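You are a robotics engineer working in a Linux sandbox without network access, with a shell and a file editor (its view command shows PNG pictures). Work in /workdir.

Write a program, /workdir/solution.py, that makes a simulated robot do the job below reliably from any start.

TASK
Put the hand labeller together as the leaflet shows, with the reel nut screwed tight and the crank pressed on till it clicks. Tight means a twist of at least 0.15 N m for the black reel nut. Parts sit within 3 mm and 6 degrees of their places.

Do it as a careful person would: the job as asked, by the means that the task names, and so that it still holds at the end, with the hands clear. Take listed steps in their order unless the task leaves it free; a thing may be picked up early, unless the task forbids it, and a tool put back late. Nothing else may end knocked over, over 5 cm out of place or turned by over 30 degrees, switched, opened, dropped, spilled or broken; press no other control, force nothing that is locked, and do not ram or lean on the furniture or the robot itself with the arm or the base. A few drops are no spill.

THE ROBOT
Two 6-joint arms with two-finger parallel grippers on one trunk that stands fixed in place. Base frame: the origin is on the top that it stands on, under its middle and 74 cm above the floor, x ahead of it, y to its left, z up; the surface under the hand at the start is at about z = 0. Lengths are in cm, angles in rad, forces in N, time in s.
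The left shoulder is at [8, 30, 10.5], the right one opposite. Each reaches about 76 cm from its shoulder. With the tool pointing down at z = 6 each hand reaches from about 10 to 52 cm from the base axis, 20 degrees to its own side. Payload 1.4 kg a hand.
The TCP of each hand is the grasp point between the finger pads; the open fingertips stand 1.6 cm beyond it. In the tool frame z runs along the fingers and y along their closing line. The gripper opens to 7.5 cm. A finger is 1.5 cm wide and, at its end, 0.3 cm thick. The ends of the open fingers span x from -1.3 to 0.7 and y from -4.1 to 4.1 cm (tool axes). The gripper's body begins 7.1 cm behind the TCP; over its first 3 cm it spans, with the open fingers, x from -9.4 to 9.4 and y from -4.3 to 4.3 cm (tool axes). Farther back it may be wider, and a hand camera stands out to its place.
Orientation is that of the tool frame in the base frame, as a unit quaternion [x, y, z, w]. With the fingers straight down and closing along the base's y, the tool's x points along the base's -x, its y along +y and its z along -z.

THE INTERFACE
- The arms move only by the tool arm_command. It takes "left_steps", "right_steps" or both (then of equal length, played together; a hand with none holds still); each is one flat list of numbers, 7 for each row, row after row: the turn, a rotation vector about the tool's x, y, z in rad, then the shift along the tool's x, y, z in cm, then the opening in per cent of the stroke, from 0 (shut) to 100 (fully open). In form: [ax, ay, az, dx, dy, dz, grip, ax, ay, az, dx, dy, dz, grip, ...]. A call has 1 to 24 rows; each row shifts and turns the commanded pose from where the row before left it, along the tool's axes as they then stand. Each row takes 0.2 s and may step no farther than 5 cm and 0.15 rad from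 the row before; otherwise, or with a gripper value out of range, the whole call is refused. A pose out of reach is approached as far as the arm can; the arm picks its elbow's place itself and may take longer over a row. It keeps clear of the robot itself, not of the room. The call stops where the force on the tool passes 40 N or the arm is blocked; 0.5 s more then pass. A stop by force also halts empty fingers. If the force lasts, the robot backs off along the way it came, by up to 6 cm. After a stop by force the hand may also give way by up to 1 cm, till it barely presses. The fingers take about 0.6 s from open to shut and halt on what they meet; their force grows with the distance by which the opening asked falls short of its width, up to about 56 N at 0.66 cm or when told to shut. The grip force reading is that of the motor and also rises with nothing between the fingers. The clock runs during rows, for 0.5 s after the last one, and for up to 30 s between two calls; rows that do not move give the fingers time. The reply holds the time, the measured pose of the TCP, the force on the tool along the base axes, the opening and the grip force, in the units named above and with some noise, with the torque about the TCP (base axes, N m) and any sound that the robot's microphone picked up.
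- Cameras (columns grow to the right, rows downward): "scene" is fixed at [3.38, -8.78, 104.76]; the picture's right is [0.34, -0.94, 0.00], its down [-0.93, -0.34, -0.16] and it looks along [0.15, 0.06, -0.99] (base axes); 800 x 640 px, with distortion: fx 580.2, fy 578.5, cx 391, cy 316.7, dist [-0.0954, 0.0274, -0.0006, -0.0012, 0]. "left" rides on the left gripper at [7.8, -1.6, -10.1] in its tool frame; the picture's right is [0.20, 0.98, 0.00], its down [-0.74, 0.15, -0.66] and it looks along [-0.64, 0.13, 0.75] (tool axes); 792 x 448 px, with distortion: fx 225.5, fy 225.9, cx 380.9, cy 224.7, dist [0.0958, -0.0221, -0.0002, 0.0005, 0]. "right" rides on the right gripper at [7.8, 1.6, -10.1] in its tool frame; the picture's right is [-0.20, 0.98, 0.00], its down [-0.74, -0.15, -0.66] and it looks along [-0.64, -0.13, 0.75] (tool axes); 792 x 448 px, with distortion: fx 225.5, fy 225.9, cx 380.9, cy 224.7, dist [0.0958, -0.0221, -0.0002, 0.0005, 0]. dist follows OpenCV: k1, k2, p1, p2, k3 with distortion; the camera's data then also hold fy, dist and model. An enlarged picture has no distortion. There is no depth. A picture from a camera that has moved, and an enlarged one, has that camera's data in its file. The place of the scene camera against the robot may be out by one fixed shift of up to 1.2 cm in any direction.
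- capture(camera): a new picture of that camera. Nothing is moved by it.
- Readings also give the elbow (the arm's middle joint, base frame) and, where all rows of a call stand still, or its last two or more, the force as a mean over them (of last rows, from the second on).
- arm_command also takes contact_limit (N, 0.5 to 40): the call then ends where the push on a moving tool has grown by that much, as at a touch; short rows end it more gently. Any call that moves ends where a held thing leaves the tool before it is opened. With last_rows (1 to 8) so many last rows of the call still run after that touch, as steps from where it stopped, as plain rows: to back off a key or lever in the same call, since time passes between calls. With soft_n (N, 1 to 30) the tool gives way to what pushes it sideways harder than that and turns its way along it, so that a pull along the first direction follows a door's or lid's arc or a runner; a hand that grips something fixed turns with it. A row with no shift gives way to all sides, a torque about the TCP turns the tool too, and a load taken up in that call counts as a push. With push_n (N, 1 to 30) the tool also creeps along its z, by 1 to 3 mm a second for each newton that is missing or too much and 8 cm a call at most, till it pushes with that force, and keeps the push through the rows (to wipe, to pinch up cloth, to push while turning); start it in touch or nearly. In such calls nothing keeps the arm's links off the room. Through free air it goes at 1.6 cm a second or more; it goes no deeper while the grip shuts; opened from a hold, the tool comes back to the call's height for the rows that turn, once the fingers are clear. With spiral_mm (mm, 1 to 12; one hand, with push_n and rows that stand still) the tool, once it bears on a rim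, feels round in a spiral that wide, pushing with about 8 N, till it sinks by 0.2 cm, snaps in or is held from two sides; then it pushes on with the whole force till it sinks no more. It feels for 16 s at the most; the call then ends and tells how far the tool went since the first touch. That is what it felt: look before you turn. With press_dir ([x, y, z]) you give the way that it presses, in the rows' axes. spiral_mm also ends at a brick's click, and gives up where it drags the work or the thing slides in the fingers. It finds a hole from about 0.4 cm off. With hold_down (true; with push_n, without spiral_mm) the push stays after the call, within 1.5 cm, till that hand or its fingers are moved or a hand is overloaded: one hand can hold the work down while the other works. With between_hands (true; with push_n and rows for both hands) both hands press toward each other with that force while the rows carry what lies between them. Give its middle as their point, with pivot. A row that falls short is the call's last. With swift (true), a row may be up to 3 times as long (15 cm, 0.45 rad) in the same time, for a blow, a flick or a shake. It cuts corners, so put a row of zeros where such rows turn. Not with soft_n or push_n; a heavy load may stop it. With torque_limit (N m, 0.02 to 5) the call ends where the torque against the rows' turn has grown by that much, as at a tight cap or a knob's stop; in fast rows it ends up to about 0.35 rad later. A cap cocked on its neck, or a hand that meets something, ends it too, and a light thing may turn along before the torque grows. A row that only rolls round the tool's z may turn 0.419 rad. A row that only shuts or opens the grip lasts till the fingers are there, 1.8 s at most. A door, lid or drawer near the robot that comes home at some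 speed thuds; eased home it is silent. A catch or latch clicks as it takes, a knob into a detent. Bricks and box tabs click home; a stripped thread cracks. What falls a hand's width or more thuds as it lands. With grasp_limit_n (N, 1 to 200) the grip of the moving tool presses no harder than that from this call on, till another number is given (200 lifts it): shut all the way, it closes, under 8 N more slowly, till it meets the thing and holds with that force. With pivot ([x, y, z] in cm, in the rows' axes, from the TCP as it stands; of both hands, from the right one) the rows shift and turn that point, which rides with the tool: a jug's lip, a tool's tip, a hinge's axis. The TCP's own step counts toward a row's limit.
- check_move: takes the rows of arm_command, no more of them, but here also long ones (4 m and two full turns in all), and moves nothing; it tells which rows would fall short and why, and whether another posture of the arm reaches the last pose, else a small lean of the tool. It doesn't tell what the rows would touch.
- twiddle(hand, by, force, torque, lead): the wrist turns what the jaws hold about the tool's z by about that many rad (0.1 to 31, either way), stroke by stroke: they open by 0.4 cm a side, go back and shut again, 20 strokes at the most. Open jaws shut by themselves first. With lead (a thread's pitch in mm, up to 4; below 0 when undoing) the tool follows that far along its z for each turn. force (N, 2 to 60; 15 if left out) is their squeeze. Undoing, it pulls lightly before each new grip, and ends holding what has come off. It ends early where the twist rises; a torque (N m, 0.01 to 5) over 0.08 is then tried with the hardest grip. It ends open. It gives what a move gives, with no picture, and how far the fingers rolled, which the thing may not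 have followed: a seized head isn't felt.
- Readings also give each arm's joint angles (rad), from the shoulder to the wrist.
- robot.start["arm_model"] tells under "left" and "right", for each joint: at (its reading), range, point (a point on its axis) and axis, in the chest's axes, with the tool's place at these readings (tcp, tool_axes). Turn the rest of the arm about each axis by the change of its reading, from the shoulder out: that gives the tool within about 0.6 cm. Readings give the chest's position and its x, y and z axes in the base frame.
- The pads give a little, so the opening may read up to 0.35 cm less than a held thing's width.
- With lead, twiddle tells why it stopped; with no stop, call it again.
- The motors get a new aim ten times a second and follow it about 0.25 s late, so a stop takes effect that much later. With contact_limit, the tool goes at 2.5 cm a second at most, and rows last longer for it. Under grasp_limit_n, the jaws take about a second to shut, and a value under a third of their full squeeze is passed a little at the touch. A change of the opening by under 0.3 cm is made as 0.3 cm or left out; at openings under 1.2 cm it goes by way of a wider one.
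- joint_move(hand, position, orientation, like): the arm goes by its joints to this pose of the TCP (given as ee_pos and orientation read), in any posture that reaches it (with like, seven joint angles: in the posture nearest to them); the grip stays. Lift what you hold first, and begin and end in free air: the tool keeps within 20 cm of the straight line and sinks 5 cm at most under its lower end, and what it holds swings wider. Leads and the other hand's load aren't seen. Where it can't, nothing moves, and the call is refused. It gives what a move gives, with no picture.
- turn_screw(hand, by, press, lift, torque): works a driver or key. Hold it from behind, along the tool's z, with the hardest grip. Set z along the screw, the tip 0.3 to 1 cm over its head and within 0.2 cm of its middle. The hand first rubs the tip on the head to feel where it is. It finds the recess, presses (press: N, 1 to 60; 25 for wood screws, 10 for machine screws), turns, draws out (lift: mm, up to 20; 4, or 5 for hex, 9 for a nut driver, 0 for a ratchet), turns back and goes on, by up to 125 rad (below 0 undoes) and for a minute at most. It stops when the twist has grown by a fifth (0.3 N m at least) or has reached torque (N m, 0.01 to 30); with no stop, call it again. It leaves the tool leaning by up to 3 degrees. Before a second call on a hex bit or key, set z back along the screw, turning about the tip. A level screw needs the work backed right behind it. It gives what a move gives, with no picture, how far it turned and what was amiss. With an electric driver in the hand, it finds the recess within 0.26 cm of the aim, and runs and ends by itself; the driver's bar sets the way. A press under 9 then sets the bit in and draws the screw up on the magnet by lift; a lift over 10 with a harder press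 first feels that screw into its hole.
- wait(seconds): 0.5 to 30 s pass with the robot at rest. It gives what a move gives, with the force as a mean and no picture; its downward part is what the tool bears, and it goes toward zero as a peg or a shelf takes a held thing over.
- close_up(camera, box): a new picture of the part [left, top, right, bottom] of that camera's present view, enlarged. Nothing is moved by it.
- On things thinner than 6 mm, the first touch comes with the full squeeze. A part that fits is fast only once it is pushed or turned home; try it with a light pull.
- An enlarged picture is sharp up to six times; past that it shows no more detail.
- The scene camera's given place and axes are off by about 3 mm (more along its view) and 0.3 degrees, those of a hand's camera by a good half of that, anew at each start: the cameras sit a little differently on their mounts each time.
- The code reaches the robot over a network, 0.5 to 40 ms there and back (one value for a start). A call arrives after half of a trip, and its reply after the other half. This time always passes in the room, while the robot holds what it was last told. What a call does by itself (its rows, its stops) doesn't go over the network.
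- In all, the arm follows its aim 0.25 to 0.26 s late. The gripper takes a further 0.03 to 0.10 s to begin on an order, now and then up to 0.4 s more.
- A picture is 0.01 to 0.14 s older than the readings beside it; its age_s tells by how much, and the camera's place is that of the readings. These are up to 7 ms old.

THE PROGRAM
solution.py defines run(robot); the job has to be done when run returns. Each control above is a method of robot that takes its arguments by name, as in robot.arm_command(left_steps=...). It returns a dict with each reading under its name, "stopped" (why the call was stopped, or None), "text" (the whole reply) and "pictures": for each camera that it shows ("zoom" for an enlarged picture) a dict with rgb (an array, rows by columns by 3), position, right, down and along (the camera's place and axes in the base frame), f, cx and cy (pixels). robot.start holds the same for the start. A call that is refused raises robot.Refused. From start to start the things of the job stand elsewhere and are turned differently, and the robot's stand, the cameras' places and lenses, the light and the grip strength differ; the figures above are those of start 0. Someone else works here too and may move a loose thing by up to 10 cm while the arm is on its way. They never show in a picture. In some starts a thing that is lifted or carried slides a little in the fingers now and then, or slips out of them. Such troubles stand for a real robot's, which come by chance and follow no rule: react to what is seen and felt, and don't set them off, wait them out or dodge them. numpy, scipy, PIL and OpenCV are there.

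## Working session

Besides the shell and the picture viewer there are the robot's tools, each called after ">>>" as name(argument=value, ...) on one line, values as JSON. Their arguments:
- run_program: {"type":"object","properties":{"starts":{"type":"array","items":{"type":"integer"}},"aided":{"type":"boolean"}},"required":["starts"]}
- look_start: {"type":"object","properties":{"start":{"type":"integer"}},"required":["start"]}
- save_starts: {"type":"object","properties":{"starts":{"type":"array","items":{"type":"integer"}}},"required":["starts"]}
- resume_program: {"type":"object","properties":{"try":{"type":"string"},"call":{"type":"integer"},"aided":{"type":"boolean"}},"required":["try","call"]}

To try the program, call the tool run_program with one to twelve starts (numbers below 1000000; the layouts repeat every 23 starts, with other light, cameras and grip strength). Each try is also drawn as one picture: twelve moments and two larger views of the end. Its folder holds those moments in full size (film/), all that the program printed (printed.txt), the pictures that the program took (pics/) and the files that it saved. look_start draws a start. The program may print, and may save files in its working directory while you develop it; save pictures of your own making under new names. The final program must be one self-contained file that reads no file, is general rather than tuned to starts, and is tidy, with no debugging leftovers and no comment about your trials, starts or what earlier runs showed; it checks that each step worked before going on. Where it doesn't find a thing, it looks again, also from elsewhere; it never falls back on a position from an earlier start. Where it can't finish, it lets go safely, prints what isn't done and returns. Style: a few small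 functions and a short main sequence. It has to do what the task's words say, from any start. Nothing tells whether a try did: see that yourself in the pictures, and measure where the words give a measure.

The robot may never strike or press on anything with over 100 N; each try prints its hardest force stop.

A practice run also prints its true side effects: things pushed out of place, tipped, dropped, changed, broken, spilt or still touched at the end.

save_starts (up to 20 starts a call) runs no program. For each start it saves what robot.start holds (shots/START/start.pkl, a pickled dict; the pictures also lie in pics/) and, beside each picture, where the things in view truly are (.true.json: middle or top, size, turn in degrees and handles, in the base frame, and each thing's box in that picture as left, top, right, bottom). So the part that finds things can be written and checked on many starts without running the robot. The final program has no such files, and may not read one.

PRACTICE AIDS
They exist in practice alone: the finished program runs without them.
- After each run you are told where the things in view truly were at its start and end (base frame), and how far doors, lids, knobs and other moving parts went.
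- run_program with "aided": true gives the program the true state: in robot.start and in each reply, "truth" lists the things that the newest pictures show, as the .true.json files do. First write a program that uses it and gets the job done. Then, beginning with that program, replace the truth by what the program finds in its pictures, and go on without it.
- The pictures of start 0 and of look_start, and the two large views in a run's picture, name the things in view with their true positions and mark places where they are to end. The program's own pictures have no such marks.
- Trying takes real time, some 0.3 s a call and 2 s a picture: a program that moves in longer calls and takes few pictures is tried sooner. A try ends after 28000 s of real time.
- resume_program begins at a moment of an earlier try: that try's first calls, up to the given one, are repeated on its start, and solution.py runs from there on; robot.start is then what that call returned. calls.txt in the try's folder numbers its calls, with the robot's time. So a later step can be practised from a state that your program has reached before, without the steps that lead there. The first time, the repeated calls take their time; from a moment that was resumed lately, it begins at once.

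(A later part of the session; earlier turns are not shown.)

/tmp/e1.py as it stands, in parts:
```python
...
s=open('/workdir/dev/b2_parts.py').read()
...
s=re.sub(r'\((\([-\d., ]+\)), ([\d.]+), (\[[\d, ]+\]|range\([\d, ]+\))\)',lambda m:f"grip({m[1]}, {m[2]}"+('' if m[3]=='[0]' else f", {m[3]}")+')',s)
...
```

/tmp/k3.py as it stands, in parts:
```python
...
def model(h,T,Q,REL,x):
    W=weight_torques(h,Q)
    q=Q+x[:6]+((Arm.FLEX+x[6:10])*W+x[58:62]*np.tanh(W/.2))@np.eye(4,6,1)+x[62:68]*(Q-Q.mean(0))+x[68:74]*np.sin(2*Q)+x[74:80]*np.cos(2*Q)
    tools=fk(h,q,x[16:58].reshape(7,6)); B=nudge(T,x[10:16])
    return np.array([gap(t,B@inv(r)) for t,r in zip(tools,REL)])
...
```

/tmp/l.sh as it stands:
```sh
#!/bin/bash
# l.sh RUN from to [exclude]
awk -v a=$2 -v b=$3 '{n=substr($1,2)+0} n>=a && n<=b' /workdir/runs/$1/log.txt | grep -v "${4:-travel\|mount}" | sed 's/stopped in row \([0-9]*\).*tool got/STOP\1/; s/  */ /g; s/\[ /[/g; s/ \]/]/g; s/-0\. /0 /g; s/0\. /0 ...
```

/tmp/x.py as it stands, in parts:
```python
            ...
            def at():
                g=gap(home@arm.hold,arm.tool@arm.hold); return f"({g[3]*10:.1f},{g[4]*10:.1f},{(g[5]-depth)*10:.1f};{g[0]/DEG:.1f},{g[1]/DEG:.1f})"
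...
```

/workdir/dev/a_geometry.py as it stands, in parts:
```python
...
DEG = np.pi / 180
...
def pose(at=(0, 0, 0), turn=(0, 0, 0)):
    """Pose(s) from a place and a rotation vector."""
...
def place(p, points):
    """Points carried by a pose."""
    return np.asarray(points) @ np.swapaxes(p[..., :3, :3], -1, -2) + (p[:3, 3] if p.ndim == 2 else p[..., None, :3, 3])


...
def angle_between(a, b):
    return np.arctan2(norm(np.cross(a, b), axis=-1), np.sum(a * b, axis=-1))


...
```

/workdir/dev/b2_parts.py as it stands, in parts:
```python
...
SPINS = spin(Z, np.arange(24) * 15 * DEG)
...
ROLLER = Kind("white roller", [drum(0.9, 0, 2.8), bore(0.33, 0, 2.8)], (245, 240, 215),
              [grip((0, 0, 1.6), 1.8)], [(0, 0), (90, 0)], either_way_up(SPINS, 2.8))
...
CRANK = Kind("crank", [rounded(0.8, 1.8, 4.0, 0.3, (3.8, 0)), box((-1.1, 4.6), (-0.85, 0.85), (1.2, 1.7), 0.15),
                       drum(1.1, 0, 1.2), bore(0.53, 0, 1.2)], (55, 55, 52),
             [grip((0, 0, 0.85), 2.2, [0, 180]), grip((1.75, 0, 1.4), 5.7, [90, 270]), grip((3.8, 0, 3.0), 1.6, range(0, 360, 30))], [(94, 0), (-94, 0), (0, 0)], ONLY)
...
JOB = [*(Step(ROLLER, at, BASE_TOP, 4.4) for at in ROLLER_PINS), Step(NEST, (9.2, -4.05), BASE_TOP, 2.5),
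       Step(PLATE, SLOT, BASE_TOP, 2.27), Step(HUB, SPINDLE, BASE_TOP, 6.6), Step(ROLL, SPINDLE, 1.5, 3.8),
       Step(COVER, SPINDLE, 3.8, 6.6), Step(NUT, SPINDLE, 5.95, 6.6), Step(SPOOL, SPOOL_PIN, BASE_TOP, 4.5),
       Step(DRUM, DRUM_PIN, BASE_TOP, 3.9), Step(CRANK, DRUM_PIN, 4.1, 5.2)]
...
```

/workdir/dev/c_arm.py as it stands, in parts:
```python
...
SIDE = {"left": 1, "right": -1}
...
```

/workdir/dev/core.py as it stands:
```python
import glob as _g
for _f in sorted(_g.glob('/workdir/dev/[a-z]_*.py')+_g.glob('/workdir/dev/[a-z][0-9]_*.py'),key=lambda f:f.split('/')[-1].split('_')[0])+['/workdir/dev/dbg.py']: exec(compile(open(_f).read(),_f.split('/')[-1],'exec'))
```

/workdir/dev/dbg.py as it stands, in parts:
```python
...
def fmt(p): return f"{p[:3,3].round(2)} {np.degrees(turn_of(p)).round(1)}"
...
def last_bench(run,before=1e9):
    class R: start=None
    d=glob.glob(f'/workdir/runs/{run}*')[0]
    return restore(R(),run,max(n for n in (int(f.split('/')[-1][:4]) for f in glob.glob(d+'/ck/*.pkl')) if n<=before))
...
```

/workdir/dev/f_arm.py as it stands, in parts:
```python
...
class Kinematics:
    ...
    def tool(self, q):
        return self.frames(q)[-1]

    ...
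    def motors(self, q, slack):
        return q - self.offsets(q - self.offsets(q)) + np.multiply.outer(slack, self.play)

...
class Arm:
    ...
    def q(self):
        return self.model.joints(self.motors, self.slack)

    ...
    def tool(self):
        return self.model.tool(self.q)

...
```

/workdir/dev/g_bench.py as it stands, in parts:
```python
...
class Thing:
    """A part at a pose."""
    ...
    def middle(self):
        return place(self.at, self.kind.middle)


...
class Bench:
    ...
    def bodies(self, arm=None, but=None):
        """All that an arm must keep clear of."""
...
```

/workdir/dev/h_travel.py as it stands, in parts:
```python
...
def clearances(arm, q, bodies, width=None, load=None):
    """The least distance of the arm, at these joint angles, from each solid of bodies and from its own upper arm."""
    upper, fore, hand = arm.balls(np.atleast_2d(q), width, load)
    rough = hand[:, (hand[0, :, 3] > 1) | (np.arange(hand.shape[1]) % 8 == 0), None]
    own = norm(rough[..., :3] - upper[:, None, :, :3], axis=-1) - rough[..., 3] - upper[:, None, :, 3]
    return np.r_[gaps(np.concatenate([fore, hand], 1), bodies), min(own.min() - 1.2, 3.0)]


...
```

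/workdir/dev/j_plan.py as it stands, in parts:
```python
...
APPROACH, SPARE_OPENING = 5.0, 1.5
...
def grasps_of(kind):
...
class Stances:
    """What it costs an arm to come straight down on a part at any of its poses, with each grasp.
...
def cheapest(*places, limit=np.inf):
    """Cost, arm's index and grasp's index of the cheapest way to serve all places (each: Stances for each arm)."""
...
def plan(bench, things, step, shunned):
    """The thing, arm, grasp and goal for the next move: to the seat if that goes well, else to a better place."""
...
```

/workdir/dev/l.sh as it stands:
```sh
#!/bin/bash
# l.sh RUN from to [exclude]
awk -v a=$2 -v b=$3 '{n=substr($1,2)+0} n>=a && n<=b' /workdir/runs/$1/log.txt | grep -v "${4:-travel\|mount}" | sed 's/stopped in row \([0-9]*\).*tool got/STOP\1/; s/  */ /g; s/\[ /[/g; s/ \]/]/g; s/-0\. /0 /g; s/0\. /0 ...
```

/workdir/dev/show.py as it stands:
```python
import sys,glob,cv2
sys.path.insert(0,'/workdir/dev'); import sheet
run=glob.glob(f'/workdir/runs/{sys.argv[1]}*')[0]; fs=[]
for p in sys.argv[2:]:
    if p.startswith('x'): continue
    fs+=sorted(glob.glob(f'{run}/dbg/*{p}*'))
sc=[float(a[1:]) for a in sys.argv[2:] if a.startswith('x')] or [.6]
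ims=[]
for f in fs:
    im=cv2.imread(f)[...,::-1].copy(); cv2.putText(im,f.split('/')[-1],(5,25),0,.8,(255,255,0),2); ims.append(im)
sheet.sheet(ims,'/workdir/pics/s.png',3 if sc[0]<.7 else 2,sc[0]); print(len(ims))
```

View /workdir/pics/s.png

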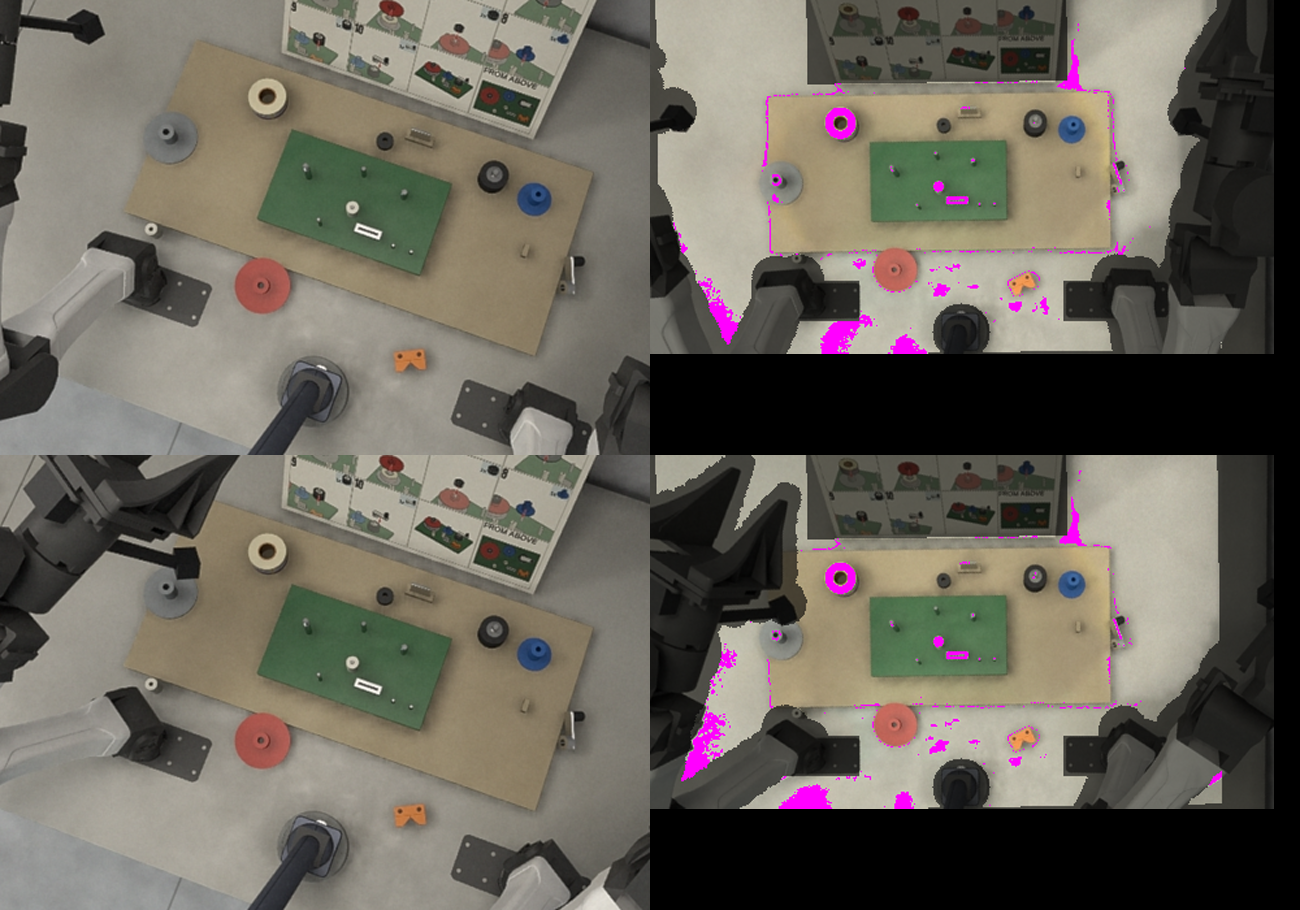

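```bash
cd /workdir; /tmp/l.sh 022_start0 395 500 'mount\|sight\|load\|base\|0.40 None' 170 | head -24; grep -o "^[0-9]* \|'[^']*\(reach\|meet\|short\)[^']*'" runs/022_start0/raw.txt | grep -B1 "'" | tail -6 | cut -c1-300; python3 dev/show.py 022_start5 0043_find 0044_find 0045_find x.6; cat > /tmp/a.py <<'E'
exec(open('/workdir/dev/core.py').read())
b=last_bench('022_start5')
t=[t for t in b.loose if t.kind is CRANK][0]
print(fmt(t.at), t.at[2,:3], fmt(b.board), place(inv(b.board),t.middle))
gr=grasps_of(CRANK)
for arm in b.arms:
    st=Stances(arm,t.at@CRANK.twins,gr,APPROACH,b.bodies(but=t))
    for i,j in zip(*np.nonzero(np.isfinite(st.costs))):
        r=clearances(arm,st.q[:,i,j],st.bodies,min(7.5,gr[i].width+1.5)); print(arm.hand,gr[i].width,round(angle_between(gr[i].tool[:3,2],-Z)/DEG),r.min().round(2),r.argmin(),end=' | ')
print([(k,s.middle.round(1)) for k,s in enumerate(s for sh,_ in st.bodies for s in sh if not s.inner)][:16])
E
python3 /tmp/a.py | cut -c1-1200
```

```text
[398 t516] travel left 0 [0.1 -0.7 1.7 0.2 0 0.]
[399 t520] travel right 0 [-0.65 -0.4 2.11 1.34 -0.41 -1.05]
[405 t524] travel right 0 [1.09 -0.3 2.08 1.25 0.1 -0.49]
[411 t530] travel right 0 [-0.1 -0.7 1.7 0.2 0 0.]
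[412 t536] travel left 0 [-1.39 -0.09 1.97 1.3 -0.38 0.27]
[419 t542] travel left 0 [0.38 -0.54 2.18 1.27 -0.17 1.07]
[423 t547] search white roller 0.78 [14.09 31.04 0.16] [-0.5 -0.4 0.8] err[0.08 -0.25 0.16] tilt 0
[423 t547] plan white roller cost 3.8 right lean 45 grip 1.8 seat tilt 44
[423 t547] travel left 0 [0.1 -0.7 1.7 0.2 0 0.]
[424 t554] travel right 0 [1.39 0.9 0.85 0.66 -0.33 -0.33]
[433 t566] TROUBLE the arm doesn't get there
[437 t569] travel right 0 [-0.1 -0.7 1.7 0.2 0 0.]
[442 t577] plan white roller cost 6.8 right lean 45 grip 1.8 seat tilt 44
[442 t577] travel right 0 [1.39 0.9 0.85 0.66 -0.33 -0.33]
[451 t592] TROUBLE the arm doesn't get there
[455 t595] travel right 0 [-0.1 -0.7 1.7 0.2 0 0.]
[460 t602] plan white roller cost 9.8 right lean 45 grip 1.8 seat tilt 44
[460 t602] travel right 0 [1.39 0.9 0.85 0.66 -0.33 -0.33]
[469 t622] TROUBLE the arm doesn't get there
[473 t625] travel right 0 [-0.1 -0.7 1.7 0.2 0 0.]
[478 t633] plan white roller cost 12.8 right lean 45 grip 1.8 seat tilt 44
[478 t633] travel right 0 [1.39 0.9 0.85 0.66 -0.33 -0.33]
[487 t651] TROUBLE the arm doesn't get there
[491 t654] travel right 0 [-0.1 -0.7 1.7 0.2 0 0.]
485 
'right hand out of reach, approached as far as the arm can: row 1 (row 1: the arm would meet the other arm; short by 0.4 cm and 0.0 rad)'
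486 
'right hand out of reach, approached as far as the arm can: row 1 (row 1: the arm would meet the other arm; short by 0.4 cm and 0.0 rad)'
487 
'right hand out of reach, approached as far as the arm can: row 1 (row 1: the arm would meet the other arm; short by 0.4 cm and 0.0 rad)'
1
[ 48.56 -19.87   2.62] [87.5 45.6 31.2] [-0.114  0.986 -0.122] [35.25  8.07  0.  ] [  0.    0.  -89.7] [28.006 15.8    2.18 ]
right 5.7 110 -0.01 10 | right 5.7 110 0.18 10 | right 5.7 110 -0.32 10 | right 5.7 110 -0.12 10 | right 1.6 82 -0.66 10 | right 1.6 82 -0.49 10 | right 1.6 94 -0.67 10 | right 1.6 94 -0.45 10 | right 1.6 70 -1.27 0 | right 1.6 70 -1.11 0 | right 1.6 82 -0.1 0 | right 1.6 82 0.07 0 | [(0, array([30. ,  0. , -2.5])), (1, array([0. , 0. , 1.2])), (2, array([ 0.,  0., 45.])), (3, array([ 6., 30.,  4.])), (4, array([  6., -30.,   4.])), (5, array([ 6. , 30. ,  0.2])), (6, array([  6. , -30. ,   0.2])), (7, array([0. , 0. , 0.4])), (8, array([ 6. , 11. ,  1.2])), (9, array([26.8, -0.5,  1.4])), (10, array([ 0. , 28.7, 13.2])), (11, array([73.5,  0. , 45. ])), (12, array([-75. ,   0. ,  12.5])), (13, array([0. , 0. , 0.6])), (14, array([-7.8,  1.2,  3.1])), (15, array([-7.8,  1.2,  5.8]))]
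```

View /workdir/pics/s.png

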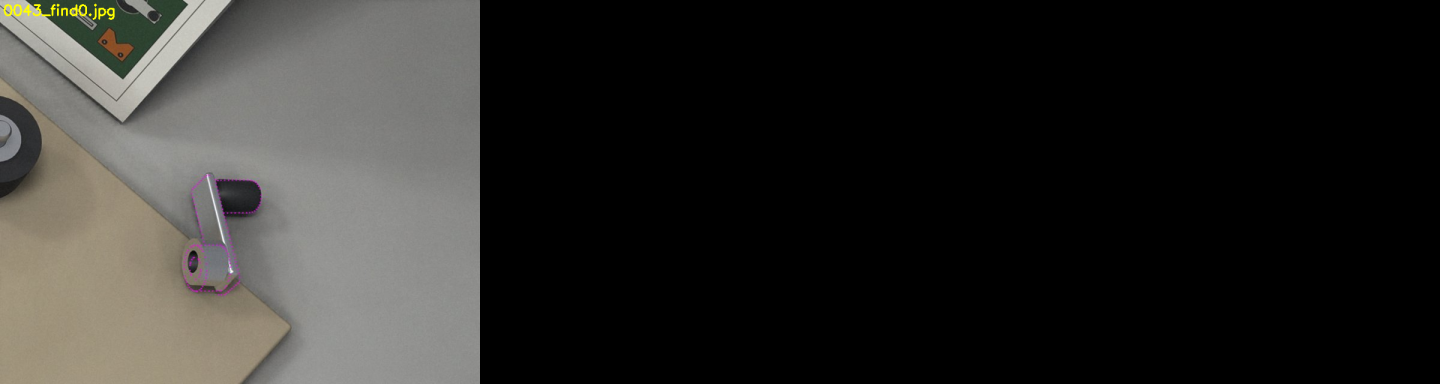

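```bash
cd /workdir; sed -n '425,433p' runs/022_start0/raw.txt | cut -c1-170; grep "^42[4-9]\|^43[0-3]" runs/022_start0/log.txt; cat > /tmp/a.py <<'E'
exec(open('/workdir/dev/core.py').read())
b=last_bench('022_start5')
t=[t for t in b.loose if t.kind is CRANK][0]
gr=grasps_of(CRANK); bodies=b.bodies(but=t)
takes=[Stances(arm,t.at@CRANK.twins,gr,APPROACH,bodies) for arm in b.arms]; c=cheapest(takes); print(c,fmt(gr[c[2]].tool))
try: plan(b,[t],JOB[-1],[])
except Trouble as e: print(e)
b=last_bench('022_start0',100)
t=Thing(ROLLER,pose((14.05,31.2,0))); b.loose.append(t)
for arm in b.arms: arm.motors=arm.model.motors(np.array([.1*SIDE[arm.hand],-.7,1.7,.2,0,0]),0)
gr=grasps_of(ROLLER)
for arm in b.arms:
    st=Stances(arm,t.at@SPINS,gr,APPROACH,b.bodies(arm,but=t)); out=[]
    for i,j in zip(*np.nonzero(np.isfinite(st.costs))):
        r=clearances(arm,st.q[:,i,j],st.bodies,3.3); out.append((r[[3,4,-4,-3,-2,-1]].min(),st.costs[i,j].round(1),round(angle_between(gr[i].tool[:3,2],-Z)/DEG),st.q[0,i,j].round(2),r[[0,3,4,7,-4,-3,-2,-1]].round(1)))
    print(arm.hand)
    for o in sorted(out,key=lambda o:-o[0])[:10]: print(*o[1:])
E
python3 /tmp/a.py | cut -c1-200
```

```text
425 arm_command {'right_steps': (17, [-1.06, 0.64, -0.05, 19.36, 35.86, 26.97], 44)} -> [42.65, 8.1, 37.5] F[-1.5, 0.0, -1.2] T[-0.02, 0.03, -0.05] w3.28 g0.1 None ["righ
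426 arm_command {'right_steps': (17, [-0.79, 0.44, -0.3, 14.7, 36.12, 28.46], 44)} -> [14.77, 30.59, 13.62] F[0.3, -0.2, 0.3] T[-0.02, -0.02, -0.03] w3.28 g0.1 None ['rig
427 arm_command {'right_steps': (6, [-0.04, 0.02, -0.02, 2.35, 1.73, 3.59], 44)} -> [14.76, 30.59, 13.61] F[-0.4, 1.0, 1.1] T[0.02, 0.0, 0.0] w3.28 g0.1 None ['right hand
428 arm_command {'right_steps': (6, [-0.04, 0.02, -0.02, 2.34, 1.72, 3.58], 44)} -> [14.76, 30.59, 13.61] F[-0.5, 0.8, 1.4] T[0.02, -0.04, -0.01] w3.28 g0.0 None ['right 
429 arm_command {'right_steps': (6, [-0.04, 0.02, -0.02, 2.34, 1.72, 3.58], 44)} -> [14.76, 30.59, 13.6] F[0.0, 0.4, 2.1] T[0.0, 0.0, -0.01] w3.28 g0.1 None ['right hand 
430 arm_command {'right_steps': (6, [-0.04, 0.02, -0.02, 2.34, 1.72, 3.58], 44)} -> [14.76, 30.59, 13.59] F[-0.5, 1.0, 0.9] T[-0.01, 0.01, -0.02] w3.28 g0.0 None ['right 
431 arm_command {'right_steps': (6, [-0.04, 0.02, -0.02, 2.33, 1.72, 3.57], 44)} -> [14.76, 30.58, 13.59] F[0.1, 0.6, 0.6] T[0.01, 0.01, 0.0] w3.28 g0.2 None ['right hand
432 arm_command {'right_steps': (6, [-0.04, 0.02, -0.02, 2.32, 1.72, 3.58], 44)} -> [14.76, 30.58, 13.58] F[-0.6, 0.1, 0.3] T[0.01, -0.02, -0.05] w3.28 g0.1 None ['right 
433 arm_command {'right_steps': (6, [-0.04, 0.02, -0.02, 2.31, 1.72, 3.58], 44)} -> [14.76, 30.58, 13.58] F[-1.0, 0.5, 0.4] T[0.02, 0.06, -0.05] w3.28 g0.0 None ['right h
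(np.float64(7.978112128547673), np.int64(1), np.int64(137)) [1.75 1.22 0.96] [ 54.3 -54.3  77.6]
[454 t0 r11] plan crank cost 20.8 right lean 110 grip 5.7 HALT [ 14.   -13.25   1.18] [ 72.2 -72.2 -67.3] tilt 14
left
4.2 59 [ 0.64  0.6   2.22  1.35  0.12 -0.09] [-3.3  2.6  3.   3.   3.   3.   3.  -0.4]
3.3 59 [ 0.83  0.58  2.26  1.33  0.18 -0.12] [-3.3  2.3  3.   3.   3.   3.   3.  -0.5]
3.7 59 [ 0.64  0.6   2.24  1.34  0.12 -0.09] [-3.2  2.4  3.   3.   3.   3.   3.  -0.5]
2.8 52 [ 0.63  0.47  2.27  1.31  0.11 -0.1 ] [-1.9  2.5  3.   3.   3.   3.   3.  -0.5]
1.8 45 [ 0.81  0.31  2.37  1.24  0.16 -0.18] [-0.7  2.1  3.   3.   3.   3.   3.  -0.5]
2.5 52 [ 0.82  0.44  2.31  1.29  0.17 -0.15] [-1.9  2.2  3.   3.   3.   3.   3.  -0.5]
1.9 45 [ 0.81  0.31  2.36  1.25  0.16 -0.18] [-0.5  2.2  3.   3.   3.   3.   3.  -0.6]
2.3 52 [ 0.82  0.44  2.32  1.27  0.17 -0.15] [-2.1  2.1  3.   3.   3.   3.   3.  -0.6]
1.5 38 [ 0.8   0.17  2.41  1.22  0.14 -0.21] [ 1.   2.2  3.   3.   3.   3.   3.  -0.6]
3.0 59 [ 0.83  0.58  2.28  1.31  0.18 -0.12] [-3.2  2.1  3.   3.   3.   3.   3.  -0.6]
right
2.0 59 [ 1.27  1.03  0.92  0.52 -0.88 -0.76] [-1.3  2.1  3.   3.  -0.6  3.   3.   3. ]
2.0 59 [ 1.27  1.04  0.91  0.52 -0.88 -0.75] [-1.5  1.9  3.   3.  -0.8  3.   3.   3. ]
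1.3 59 [ 1.31  0.86  1.29  0.12 -0.67 -0.46] [-1.3  1.9  3.   3.  -1.5  3.   3.   3. ]
1.3 59 [ 1.31  0.87  1.28  0.12 -0.67 -0.46] [-1.5  1.8  3.   3.  -1.7  3.   3.   3. ]
1.2 52 [ 1.33  0.91  1.09  0.38 -0.59 -0.52] [ 0.4  1.6  3.   3.  -1.9  3.   3.   3. ]
1.3 52 [ 1.33  0.92  1.08  0.38 -0.59 -0.52] [ 0.3  1.4  3.   3.  -2.1  3.   3.   3. ]
1.2 59 [ 1.36  0.77  1.47 -0.08 -0.41 -0.24] [-1.3  1.2  3.  -0.4 -2.3  3.   3.   3. ]
1.2 59 [ 1.36  0.78  1.46 -0.08 -0.41 -0.24] [-1.5  1.   3.  -0.3 -2.4  3.   3.   3. ]
4.0 45 [ 1.35  1.01  0.83  0.66 -0.52 -0.56] [ 1.   0.9  3.   3.  -2.6  3.   3.   3. ]
4.9 45 [ 1.35  1.03  0.82  0.66 -0.52 -0.56] [ 0.8  0.8  3.   3.  -2.8  3.   3.   3. ]
```

```bash
cd /workdir && ls dev && wc -l dev/*.py && cat dev/build.py dev/core.py dev/ed.py
```

```text
a_geometry.py
b2_parts.py
b_shapes.py
ba.py
basegroups.pkl
build.py
c_arm.py
core.py
d_vision.py
dbg.py
e_finding.py
ed.py
f_arm.py
fit_arm_error.py
fit_finger.py
fit_parts.py
g_bench.py
h_travel.py
i_survey.py
j_plan.py
k_steps.py
l.sh
l_finish.py
lib0.py
lib1.py
m_main.py
main_dev.txt
plan_test.py
sheet.py
show.py
    76 dev/a_geometry.py
   114 dev/b2_parts.py
    86 dev/b_shapes.py
    43 dev/ba.py
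     6 dev/build.py
    99 dev/c_arm.py
     2 dev/core.py
   175 dev/d_vision.py
    96 dev/dbg.py
   132 dev/e_finding.py
    17 dev/ed.py
   169 dev/f_arm.py
    21 dev/fit_arm_error.py
    42 dev/fit_finger.py
    43 dev/fit_parts.py
   144 dev/g_bench.py
   100 dev/h_travel.py
    77 dev/i_survey.py
   133 dev/j_plan.py
   184 dev/k_steps.py
   120 dev/l_finish.py
    66 dev/lib0.py
    20 dev/lib1.py
    72 dev/m_main.py
    26 dev/plan_test.py
    21 dev/sheet.py
    11 dev/show.py
  2095 total
import glob,sys,re
fs=sorted(glob.glob('/workdir/dev/[a-z]_*.py')+glob.glob('/workdir/dev/[a-z][0-9]_*.py'),key=lambda f:f.split('/')[-1].split('_')[0])
src=''.join(open(f).read() for f in fs)
if sys.argv[1]=='dev': src+='\n\n'+open('/workdir/dev/dbg.py').read()+''.join(a+'\n' for a in sys.argv[2:])
else: src=''.join(l for l in src.splitlines(True) if not l.rstrip().endswith('# DEV'))
open('/workdir/solution.py','w').write(src); compile(src,'solution.py','exec'); print(len(src.splitlines()),'lines')
import glob as _g
for _f in sorted(_g.glob('/workdir/dev/[a-z]_*.py')+_g.glob('/workdir/dev/[a-z][0-9]_*.py'),key=lambda f:f.split('/')[-1].split('_')[0])+['/workdir/dev/dbg.py']: exec(compile(open(_f).read(),_f.split('/')[-1],'exec'))
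import sys
def sub(f,a,b,n=1):
    s=open('/workdir/dev/'+f).read()
    assert s.count(a)>=1,(f,a[:60],'missing')
    assert n!=1 or s.count(a)==1,(f,a[:60],s.count(a))
    open('/workdir/dev/'+f,'w').write(s.replace(a,b))
def func(f,name,new):
    """replace a top-level def (or method when name has leading spaces)"""
    import re
    s=open('/workdir/dev/'+f).read(); ind=len(name)-len(name.lstrip())
    m=re.search(r'^'+' '*ind+r'(def|class) '+name.strip()+r'\b',s,re.M); assert m,(f,name)
    e=re.search(r'\n+(?=^ {0,%d}\S)'%ind,s[m.end():],re.M)
    end=m.end()+e.start() if e else len(s.rstrip('\n'))
    new=new.strip('\n')
    if new: s=s[:m.start()]+new+s[end:]
    else: s=s[:m.start()].rstrip('\n')+s[end:]
    open('/workdir/dev/'+f,'w').write(s)
```

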